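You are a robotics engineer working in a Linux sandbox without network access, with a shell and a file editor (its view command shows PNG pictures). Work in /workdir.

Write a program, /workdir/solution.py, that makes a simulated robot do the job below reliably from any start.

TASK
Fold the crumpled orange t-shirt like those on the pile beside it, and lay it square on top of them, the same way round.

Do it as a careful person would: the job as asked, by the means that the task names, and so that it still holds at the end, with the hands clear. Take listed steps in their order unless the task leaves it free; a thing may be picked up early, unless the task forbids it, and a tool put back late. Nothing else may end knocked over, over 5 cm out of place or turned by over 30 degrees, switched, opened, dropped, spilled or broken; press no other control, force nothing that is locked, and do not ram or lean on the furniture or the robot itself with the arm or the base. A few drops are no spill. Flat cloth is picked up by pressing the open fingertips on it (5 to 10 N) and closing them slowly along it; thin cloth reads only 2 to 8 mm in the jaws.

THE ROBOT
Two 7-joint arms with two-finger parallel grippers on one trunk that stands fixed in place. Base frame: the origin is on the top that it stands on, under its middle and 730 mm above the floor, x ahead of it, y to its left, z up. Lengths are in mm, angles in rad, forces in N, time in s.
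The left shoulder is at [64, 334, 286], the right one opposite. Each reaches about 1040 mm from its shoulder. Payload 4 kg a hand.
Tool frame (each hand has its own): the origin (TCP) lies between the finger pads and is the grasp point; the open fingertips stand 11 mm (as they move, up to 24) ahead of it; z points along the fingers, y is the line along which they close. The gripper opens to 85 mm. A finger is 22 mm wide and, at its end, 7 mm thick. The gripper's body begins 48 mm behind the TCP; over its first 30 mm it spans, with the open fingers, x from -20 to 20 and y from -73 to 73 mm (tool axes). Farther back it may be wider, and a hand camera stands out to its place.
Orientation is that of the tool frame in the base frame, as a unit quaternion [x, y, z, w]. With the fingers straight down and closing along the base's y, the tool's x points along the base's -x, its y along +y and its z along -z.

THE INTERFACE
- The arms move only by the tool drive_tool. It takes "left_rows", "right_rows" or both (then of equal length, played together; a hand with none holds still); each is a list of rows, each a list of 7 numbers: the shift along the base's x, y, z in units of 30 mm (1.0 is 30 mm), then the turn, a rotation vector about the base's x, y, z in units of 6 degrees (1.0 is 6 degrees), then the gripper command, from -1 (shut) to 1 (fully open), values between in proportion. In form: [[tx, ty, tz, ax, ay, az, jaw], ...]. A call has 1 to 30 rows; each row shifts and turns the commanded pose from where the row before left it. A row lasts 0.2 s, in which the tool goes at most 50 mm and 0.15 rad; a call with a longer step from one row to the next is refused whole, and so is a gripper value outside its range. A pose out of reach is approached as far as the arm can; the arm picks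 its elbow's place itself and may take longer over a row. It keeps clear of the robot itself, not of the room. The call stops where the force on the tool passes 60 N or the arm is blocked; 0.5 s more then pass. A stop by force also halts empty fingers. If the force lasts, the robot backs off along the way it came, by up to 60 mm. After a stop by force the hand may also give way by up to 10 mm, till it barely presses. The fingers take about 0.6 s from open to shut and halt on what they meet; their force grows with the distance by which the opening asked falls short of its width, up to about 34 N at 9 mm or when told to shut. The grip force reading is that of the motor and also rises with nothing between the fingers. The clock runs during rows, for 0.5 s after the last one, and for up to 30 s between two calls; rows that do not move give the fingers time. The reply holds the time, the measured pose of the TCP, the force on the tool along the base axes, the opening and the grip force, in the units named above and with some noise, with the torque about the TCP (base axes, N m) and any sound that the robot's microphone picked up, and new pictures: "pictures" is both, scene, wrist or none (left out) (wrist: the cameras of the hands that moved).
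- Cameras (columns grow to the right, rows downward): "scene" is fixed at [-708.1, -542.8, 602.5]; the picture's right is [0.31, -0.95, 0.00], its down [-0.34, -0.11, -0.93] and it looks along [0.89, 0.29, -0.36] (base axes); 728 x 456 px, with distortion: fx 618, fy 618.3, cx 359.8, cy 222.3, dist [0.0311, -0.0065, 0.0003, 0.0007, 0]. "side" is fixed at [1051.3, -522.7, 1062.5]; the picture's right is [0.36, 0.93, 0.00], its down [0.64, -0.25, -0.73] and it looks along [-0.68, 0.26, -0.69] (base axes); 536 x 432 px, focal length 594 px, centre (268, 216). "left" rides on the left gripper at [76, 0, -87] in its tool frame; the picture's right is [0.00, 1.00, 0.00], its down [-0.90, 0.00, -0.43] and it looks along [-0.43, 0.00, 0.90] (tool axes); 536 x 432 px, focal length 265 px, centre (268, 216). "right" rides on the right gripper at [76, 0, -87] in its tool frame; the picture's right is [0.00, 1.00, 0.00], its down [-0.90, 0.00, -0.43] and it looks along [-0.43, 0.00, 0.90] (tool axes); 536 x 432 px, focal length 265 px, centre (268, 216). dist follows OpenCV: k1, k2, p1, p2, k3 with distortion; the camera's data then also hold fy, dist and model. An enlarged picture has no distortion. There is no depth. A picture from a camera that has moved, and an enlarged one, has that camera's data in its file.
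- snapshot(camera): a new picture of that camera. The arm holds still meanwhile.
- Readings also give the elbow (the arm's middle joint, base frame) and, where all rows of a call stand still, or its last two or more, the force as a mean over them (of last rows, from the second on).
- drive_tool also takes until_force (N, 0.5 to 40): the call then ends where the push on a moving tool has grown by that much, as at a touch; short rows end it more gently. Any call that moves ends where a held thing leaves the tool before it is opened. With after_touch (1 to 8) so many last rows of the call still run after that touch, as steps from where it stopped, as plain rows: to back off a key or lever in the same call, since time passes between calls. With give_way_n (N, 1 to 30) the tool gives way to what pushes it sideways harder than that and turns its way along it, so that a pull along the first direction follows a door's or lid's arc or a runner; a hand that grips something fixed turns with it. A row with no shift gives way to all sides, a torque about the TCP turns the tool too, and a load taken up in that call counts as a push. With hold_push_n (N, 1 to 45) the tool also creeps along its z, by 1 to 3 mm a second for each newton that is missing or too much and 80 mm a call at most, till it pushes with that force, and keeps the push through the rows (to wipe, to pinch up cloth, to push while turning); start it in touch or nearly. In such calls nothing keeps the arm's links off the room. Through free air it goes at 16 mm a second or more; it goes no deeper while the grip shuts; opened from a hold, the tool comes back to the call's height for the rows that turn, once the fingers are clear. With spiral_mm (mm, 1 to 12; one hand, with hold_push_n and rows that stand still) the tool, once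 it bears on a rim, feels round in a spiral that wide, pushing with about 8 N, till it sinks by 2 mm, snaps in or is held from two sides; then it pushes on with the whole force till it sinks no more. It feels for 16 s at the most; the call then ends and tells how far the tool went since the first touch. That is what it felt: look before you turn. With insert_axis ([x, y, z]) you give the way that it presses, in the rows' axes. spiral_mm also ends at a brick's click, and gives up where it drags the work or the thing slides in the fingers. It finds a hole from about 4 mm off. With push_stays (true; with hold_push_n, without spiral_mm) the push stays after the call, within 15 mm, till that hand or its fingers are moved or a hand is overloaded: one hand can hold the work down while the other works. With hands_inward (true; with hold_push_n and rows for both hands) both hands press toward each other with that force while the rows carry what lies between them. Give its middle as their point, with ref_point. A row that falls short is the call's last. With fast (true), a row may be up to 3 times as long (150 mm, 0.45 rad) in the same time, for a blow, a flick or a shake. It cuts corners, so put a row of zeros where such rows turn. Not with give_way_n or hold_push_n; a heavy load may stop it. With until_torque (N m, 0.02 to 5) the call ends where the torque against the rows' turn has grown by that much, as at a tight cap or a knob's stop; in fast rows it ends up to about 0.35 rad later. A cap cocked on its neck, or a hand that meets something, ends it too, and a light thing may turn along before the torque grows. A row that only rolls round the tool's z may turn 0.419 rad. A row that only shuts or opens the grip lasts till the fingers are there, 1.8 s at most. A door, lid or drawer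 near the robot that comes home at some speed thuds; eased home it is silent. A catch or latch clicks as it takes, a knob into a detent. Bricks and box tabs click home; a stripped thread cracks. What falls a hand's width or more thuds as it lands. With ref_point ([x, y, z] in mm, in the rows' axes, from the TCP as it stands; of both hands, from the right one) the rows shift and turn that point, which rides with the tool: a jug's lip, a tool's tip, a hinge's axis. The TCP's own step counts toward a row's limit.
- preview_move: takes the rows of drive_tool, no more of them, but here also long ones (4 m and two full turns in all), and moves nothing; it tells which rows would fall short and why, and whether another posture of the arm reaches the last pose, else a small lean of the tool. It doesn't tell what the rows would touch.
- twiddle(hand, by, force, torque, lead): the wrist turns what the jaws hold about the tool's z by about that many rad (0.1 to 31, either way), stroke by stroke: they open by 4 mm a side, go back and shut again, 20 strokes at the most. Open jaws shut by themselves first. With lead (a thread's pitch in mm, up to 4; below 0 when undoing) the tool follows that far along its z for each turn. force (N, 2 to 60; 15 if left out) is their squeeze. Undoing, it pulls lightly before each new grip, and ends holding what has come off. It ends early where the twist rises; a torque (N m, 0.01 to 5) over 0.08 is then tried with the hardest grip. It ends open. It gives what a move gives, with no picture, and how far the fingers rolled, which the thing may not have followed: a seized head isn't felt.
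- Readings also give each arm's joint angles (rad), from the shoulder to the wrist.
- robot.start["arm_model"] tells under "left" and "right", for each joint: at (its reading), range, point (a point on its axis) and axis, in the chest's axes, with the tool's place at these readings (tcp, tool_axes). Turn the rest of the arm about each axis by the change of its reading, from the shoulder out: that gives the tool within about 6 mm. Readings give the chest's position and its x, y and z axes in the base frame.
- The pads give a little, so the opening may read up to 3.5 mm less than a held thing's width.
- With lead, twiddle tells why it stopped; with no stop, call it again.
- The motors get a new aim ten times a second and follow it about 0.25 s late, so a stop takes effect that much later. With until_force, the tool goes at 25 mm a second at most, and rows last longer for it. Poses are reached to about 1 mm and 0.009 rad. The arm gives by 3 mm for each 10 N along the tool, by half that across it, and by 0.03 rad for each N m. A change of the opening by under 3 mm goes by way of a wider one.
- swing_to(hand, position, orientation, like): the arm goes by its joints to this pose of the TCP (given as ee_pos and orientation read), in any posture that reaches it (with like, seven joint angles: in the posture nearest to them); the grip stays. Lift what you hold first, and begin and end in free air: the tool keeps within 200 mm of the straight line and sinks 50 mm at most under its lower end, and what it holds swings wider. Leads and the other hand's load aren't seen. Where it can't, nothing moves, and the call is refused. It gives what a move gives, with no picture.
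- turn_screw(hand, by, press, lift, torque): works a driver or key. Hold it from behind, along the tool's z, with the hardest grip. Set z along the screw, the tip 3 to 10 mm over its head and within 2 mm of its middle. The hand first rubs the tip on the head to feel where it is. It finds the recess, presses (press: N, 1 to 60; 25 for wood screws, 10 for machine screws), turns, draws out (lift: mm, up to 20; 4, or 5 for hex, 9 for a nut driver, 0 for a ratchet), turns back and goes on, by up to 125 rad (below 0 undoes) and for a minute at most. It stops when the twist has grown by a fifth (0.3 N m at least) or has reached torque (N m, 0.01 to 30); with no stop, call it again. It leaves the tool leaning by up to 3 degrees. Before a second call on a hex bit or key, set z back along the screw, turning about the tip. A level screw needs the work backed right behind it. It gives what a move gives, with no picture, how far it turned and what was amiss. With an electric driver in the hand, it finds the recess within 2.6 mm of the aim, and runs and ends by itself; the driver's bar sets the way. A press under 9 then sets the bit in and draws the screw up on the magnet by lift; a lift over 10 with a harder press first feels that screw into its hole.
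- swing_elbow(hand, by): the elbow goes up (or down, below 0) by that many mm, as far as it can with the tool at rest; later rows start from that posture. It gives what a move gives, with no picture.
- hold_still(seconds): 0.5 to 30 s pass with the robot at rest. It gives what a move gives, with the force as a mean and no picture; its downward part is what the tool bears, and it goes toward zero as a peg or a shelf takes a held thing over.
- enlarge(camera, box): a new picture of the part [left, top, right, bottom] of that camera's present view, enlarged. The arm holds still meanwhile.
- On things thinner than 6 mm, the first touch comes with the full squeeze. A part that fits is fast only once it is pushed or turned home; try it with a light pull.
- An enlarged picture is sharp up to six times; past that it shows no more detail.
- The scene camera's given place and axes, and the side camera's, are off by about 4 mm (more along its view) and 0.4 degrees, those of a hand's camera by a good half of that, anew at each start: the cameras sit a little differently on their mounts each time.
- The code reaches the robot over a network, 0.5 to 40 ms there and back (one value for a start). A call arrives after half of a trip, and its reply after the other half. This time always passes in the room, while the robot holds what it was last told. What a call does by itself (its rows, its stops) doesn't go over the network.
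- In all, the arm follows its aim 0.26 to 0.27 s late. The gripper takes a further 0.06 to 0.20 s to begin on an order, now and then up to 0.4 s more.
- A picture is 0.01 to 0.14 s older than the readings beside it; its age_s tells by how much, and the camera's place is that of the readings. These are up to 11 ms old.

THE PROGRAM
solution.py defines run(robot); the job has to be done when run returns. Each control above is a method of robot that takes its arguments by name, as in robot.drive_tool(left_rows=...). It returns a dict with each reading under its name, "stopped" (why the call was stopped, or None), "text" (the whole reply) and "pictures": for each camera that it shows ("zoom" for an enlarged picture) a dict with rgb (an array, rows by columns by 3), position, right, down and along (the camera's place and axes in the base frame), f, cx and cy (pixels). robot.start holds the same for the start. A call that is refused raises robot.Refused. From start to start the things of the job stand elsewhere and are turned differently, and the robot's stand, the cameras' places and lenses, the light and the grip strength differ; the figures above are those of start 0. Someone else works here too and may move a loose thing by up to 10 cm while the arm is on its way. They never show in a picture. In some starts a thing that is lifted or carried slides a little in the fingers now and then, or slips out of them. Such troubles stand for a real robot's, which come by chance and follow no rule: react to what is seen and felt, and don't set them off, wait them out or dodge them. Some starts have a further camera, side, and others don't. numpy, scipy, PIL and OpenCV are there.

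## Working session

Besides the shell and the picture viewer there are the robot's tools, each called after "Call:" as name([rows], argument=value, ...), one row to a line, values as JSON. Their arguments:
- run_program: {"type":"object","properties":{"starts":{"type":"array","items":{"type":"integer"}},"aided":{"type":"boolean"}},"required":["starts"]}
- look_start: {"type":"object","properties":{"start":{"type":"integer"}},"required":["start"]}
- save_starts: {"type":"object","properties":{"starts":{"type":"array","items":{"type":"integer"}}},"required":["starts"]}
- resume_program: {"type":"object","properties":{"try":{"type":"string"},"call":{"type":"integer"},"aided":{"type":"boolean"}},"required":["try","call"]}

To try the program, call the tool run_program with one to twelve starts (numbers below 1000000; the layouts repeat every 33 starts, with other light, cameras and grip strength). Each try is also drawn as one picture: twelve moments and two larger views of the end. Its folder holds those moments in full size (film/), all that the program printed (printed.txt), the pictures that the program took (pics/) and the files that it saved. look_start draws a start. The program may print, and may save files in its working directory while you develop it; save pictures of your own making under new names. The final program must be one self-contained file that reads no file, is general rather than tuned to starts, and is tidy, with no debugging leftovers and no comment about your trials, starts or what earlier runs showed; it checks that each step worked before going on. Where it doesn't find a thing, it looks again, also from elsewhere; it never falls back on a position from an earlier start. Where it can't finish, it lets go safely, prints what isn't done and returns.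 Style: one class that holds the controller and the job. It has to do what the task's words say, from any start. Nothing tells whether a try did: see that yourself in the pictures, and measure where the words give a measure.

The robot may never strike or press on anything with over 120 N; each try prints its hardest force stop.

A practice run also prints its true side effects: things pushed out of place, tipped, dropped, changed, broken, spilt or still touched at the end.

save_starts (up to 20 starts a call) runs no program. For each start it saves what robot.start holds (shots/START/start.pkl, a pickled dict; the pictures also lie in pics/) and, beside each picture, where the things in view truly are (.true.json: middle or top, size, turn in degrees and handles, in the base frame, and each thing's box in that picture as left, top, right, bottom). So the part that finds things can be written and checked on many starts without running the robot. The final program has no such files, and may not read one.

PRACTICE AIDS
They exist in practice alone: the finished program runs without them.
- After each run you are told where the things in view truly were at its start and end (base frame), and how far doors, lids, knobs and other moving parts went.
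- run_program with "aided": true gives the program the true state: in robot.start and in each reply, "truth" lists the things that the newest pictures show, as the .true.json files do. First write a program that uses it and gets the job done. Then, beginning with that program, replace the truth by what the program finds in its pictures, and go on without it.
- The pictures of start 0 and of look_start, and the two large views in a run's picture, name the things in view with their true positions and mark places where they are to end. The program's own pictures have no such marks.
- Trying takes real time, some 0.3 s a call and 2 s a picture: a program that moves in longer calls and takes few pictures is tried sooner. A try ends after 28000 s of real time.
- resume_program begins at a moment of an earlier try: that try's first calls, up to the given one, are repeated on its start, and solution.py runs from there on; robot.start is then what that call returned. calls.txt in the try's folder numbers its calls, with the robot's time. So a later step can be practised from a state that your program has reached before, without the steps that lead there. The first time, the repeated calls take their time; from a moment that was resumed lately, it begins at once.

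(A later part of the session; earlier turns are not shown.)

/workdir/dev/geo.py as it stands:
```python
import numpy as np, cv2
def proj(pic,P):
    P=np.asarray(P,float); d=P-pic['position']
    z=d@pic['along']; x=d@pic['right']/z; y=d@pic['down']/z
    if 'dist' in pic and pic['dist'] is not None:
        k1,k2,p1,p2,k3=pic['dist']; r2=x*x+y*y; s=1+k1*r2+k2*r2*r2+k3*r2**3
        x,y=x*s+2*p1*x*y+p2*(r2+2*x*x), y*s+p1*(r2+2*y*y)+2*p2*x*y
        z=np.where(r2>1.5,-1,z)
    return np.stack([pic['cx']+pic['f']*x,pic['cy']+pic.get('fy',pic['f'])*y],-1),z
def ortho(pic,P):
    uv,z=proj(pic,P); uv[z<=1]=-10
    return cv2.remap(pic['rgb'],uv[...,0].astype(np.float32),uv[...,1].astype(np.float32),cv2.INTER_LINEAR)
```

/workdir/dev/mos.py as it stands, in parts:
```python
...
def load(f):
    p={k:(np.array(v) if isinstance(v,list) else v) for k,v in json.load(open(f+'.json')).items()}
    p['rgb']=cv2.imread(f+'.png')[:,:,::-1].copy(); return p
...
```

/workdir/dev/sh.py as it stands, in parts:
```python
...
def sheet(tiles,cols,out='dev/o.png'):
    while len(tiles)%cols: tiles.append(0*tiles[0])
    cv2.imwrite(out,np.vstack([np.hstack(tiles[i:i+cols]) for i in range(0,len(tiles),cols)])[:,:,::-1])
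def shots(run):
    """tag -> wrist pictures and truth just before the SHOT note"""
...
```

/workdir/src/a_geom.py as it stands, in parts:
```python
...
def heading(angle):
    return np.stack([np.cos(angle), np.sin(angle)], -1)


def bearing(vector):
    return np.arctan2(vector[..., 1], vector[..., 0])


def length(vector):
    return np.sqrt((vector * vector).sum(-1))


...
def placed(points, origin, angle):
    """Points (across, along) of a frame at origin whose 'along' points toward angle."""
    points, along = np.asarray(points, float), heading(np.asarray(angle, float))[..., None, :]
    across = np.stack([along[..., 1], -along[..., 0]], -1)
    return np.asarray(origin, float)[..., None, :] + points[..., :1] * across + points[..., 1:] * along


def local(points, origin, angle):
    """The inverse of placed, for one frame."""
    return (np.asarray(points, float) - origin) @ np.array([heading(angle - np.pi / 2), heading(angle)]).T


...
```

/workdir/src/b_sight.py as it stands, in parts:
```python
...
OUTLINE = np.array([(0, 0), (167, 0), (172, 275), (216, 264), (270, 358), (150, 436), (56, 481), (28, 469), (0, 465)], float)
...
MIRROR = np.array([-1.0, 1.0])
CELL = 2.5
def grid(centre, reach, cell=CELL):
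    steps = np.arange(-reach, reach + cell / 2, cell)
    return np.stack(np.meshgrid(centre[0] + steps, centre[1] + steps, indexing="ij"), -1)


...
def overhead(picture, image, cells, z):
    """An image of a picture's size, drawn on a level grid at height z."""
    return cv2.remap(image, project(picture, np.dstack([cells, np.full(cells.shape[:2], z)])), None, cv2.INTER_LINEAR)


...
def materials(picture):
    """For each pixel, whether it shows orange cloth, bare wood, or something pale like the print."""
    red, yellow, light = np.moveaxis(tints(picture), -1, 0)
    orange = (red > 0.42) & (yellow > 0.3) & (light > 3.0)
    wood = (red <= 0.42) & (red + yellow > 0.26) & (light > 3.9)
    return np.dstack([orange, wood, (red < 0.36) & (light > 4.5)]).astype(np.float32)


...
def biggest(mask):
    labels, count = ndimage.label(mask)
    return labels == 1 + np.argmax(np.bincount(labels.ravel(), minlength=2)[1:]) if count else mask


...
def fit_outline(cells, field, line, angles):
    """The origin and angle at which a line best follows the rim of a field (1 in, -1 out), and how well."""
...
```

View /workdir/dev/o.png

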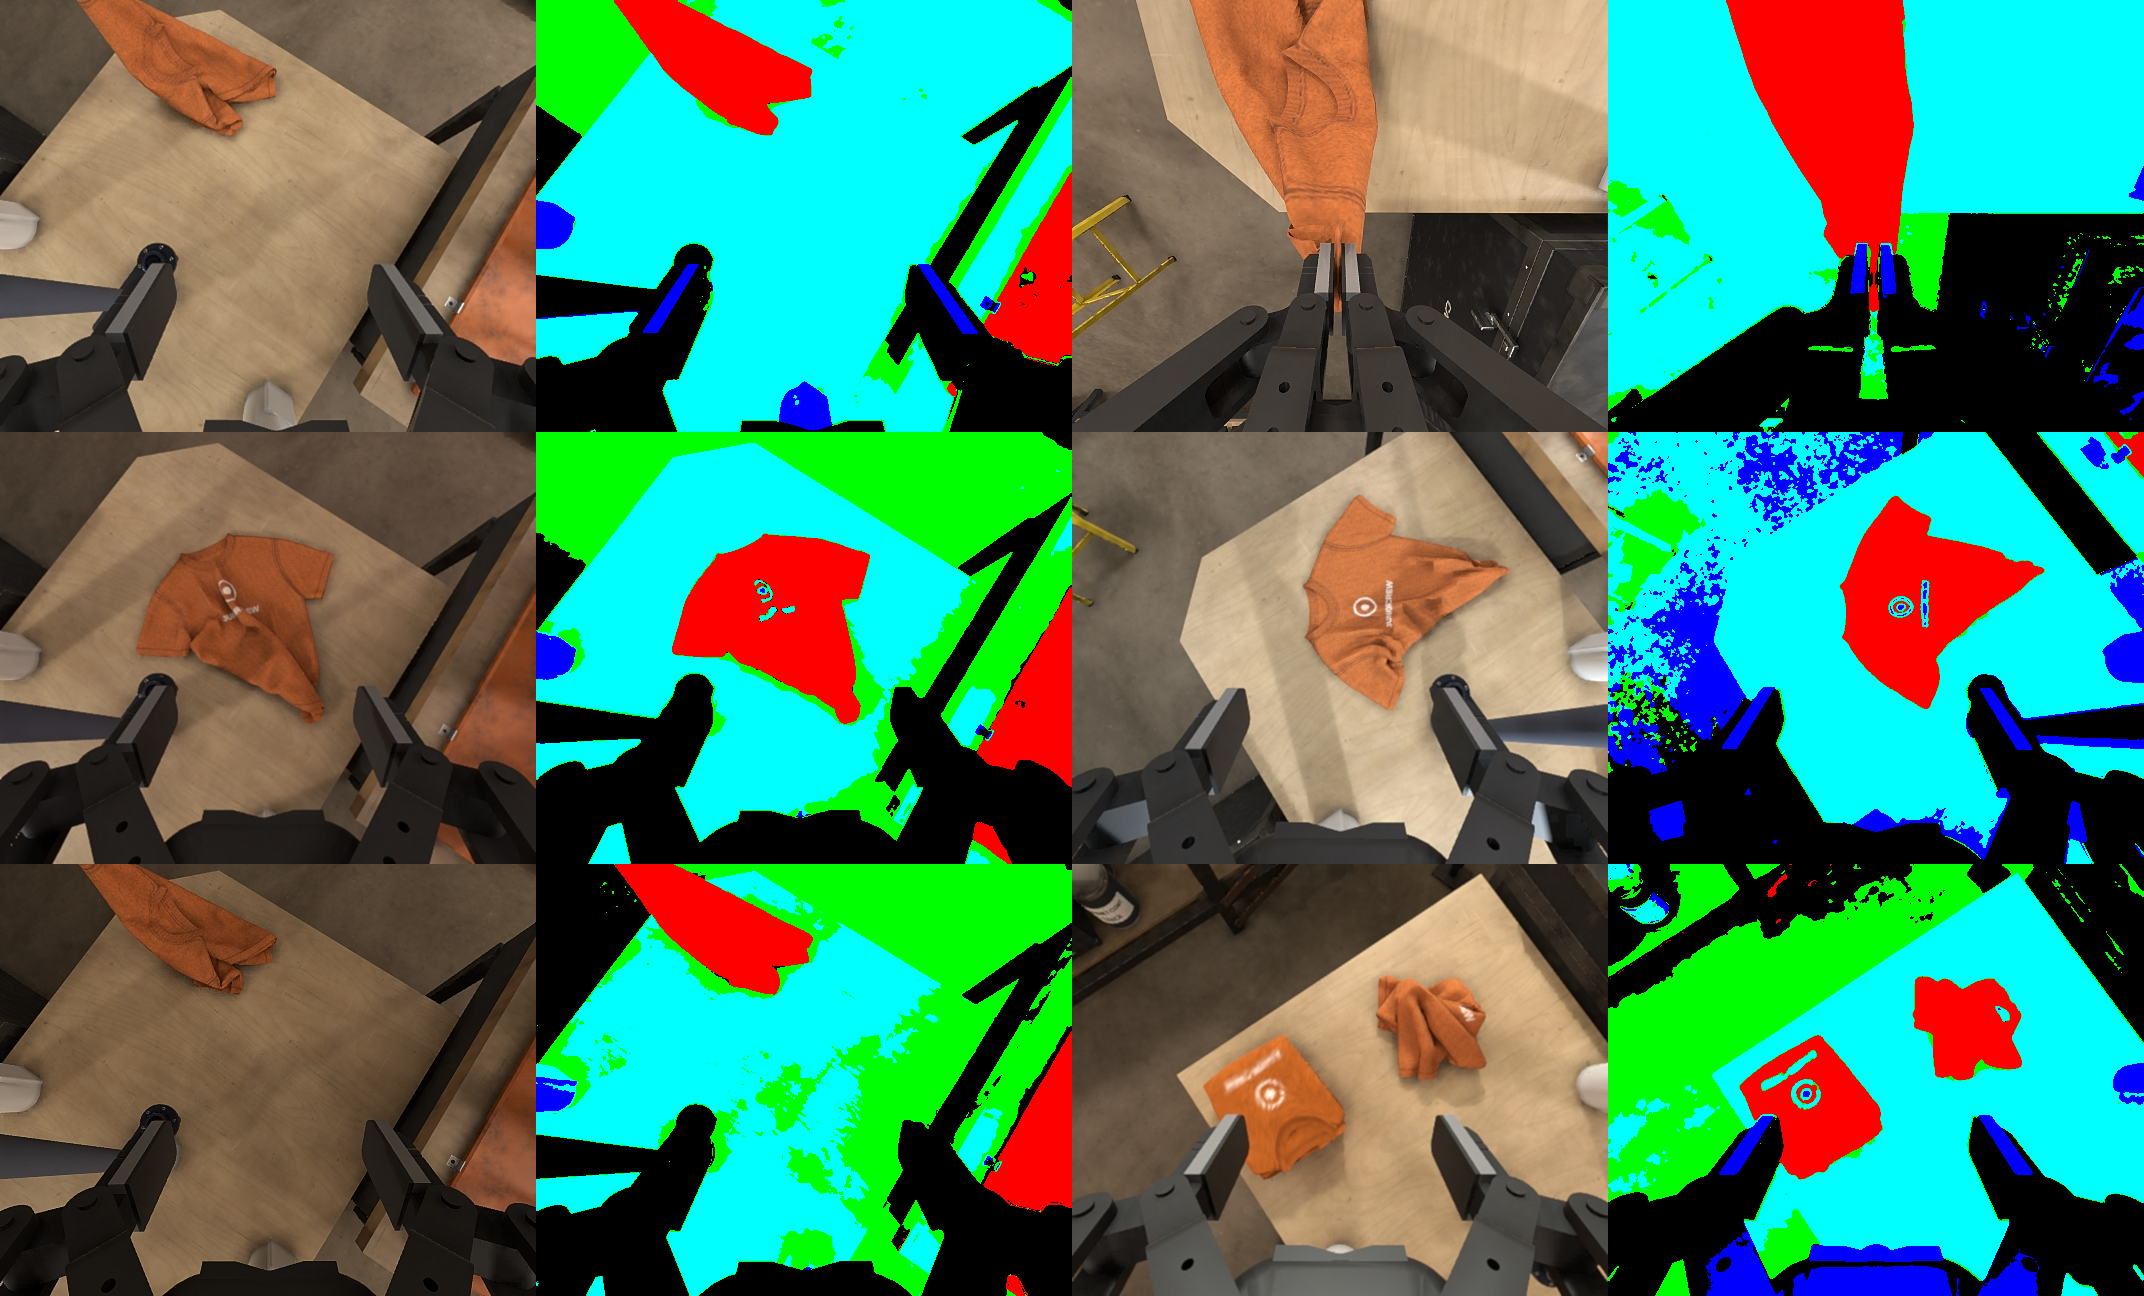

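```bash
cd /workdir && cat >> src/b_sight.py <<'E'


class View:
    pass
E
sed -i '/^class View:/,$d' src/b_sight.py
python3 - <<'E'
s=open('/workdir/src/b_sight.py').read().rstrip()+'''


def own_fingers(picture):
    """The pixels in which a hand's camera may show that hand."""
    rows, columns = np.indices(picture["rgb"].shape[:2])
    aside, low = np.abs(columns - picture["cx"]) / picture["f"], (rows - picture["cy"]) / picture["f"]
    return (low > 0.58) | ((low > 0.12) & (aside > 0.33))


def cloth_map(pictures, cells, z, allowed):
    """The biggest patch of cloth on the allowed cells, a field (1 on it, -1 off it, 0 unseen) and its print."""
    layers = np.array([overhead(picture, picture["materials"], cells, z) for picture in pictures]) > 0.5
    bare = layers[..., 1].any(0)
    cloth = layers[..., 0].any(0) & ~bare & allowed
    cloth = ndimage.binary_fill_holes(biggest(ndimage.binary_opening(cloth)))
    printed = ndimage.binary_erosion(cloth, iterations=3) & (layers[..., 2] & ~layers[..., 0]).any(0)
    return cloth, np.where(cloth, 1.0, -1.0 * bare), printed
'''
open('/workdir/src/b_sight.py','w').write(s)
E
cat > dev/t2.py <<'E'
import sys,glob,time; sys.path.insert(0,'dev')
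exec(open('src/a_geom.py').read()+open('src/b_sight.py').read())
from mos import load
from sh import shots,sheet
tiles=[]; cells=grid((-380,0),380); allowed=(abs(cells[...,1])<390)&(cells[...,0]>-650)
def L(f):
    p=load(f[:-4]); p['materials']=materials(p)*~own_fingers(p)[...,None]; return p
def px(q): return tuple(((np.asarray(q)[:2]-cells[0,0])/CELL)[::-1].round().astype(int).tolist())
line=np.vstack([[(171,230)],OUTLINE[2:],OUTLINE[-2:5:-1]*MIRROR,[(-110,455)]])
for run in sorted(glob.glob('runs/007*')):
    wr,res=shots(run)
    p=L(wr[1][run.endswith('32')]); cloth,field,pr=cloth_map([p],cells,4,allowed); t=res[0][1]
    hand=np.array([-380,300 if run.endswith('32') else -300]); pts=cells[cloth]; u=heading(bearing(np.array([100,350*np.sign(hand[1])]))+np.pi)
    far=pts[np.argmax(length(pts-hand))]
    im=overhead(p,p['rgb'],cells,4).copy()
    for q,c in zip(t['own_corners'],[(0,255,0),(0,0,255),(255,255,0),(255,255,255)]): cv2.circle(im,px(q),3,c,-1)
    cv2.circle(im,px(far),5,(255,0,255),1); tiles.append(im); print(run,'tail err',length(far-t['own_corners'][1][:2]).round(),end=' ')
    if len(wr)>3:
        t0=time.time(); p=L(wr[2][not run.endswith('32')]); cloth,field,pr=cloth_map([p],cells,4,allowed); t=res[1][1]
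        fits=[(*fit_outline(cells,field,l,np.arange(0,6.28,.13)),l,s) for l,s in ((line,1),((line*MIRROR)[::-1],-1))]
        o,a,sc,l,s=max(fits,key=lambda f:f[2]); im=overhead(p,p['rgb'],cells,4).copy()
        cv2.polylines(im,[np.array([px(q) for q in placed(l,o,a)])],False,(0,255,255),1); im[pr]=(0,0,255); tiles.append(im)
        print([round(f[2],2) for f in fits],s,'neck',local(t['neck'][:2],o,a).round(),'c',local(t['own_corners'][2][:2],o,a).round(),'b',local(t['own_corners'][1][:2],o,a).round(),'print',pr.sum(),local(cells[pr],o,a).mean(0).round() if pr.any() else '',round(time.time()-t0,2),end='')
    print()
sheet(tiles,6)
E
python3 dev/t2.py
```

```text
runs/007_start10 tail err 17.0 [np.float64(0.82), np.float64(0.46)] 1 neck [  2. 472.] c [265. 359.] b [89. 43.] print 493 [ 10. 318.] 0.07
runs/007_start12 tail err 18.0 [np.float64(0.88), np.float64(0.5)] 1 neck [  7. 472.] c [268. 358.] b [134.  36.] print 464 [ -0. 324.] 0.06
runs/007_start14 tail err 21.0 [np.float64(0.84), np.float64(0.43)] 1 neck [ -1. 463.] c [260. 351.] b [105.  11.] print 373 [  7. 319.] 0.06
runs/007_start16 tail err 16.0 [np.float64(0.89), np.float64(0.59)] 1 neck [ -5. 468.] c [259. 358.] b [140.  12.] print 550 [  5. 321.] 0.06
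runs/007_start20 tail err 33.0 
runs/007_start28 tail err 28.0 
runs/007_start31 tail err 21.0 [np.float64(0.86), np.float64(0.46)] 1 neck [ -4. 464.] c [259. 357.] b [137.   5.] print 404 [ -7. 326.] 0.06
runs/007_start32 tail err 9.0 [np.float64(0.5), np.float64(0.8)] -1 neck [  0. 474.] c [-255.  363.] b [-170.   34.] print 0  0.06
runs/007_start4 tail err 21.0 
runs/007_start5 tail err 18.0 [np.float64(0.87), np.float64(0.49)] 1 neck [ -2. 468.] c [260. 359.] b [140.  35.] print 525 [  4. 324.] 0.06
runs/007_start8 tail err 18.0 [np.float64(0.86), np.float64(0.47)] 1 neck [  4. 467.] c [259. 357.] b [167.   3.] print 554 [ -0. 315.] 0.06
runs/007_start9 tail err 34.0 [np.float64(0.78), np.float64(0.51)] 1 neck [ -2. 468.] c [261. 358.] b [111.  43.] print 204 [ 21. 317.] 0.06
```

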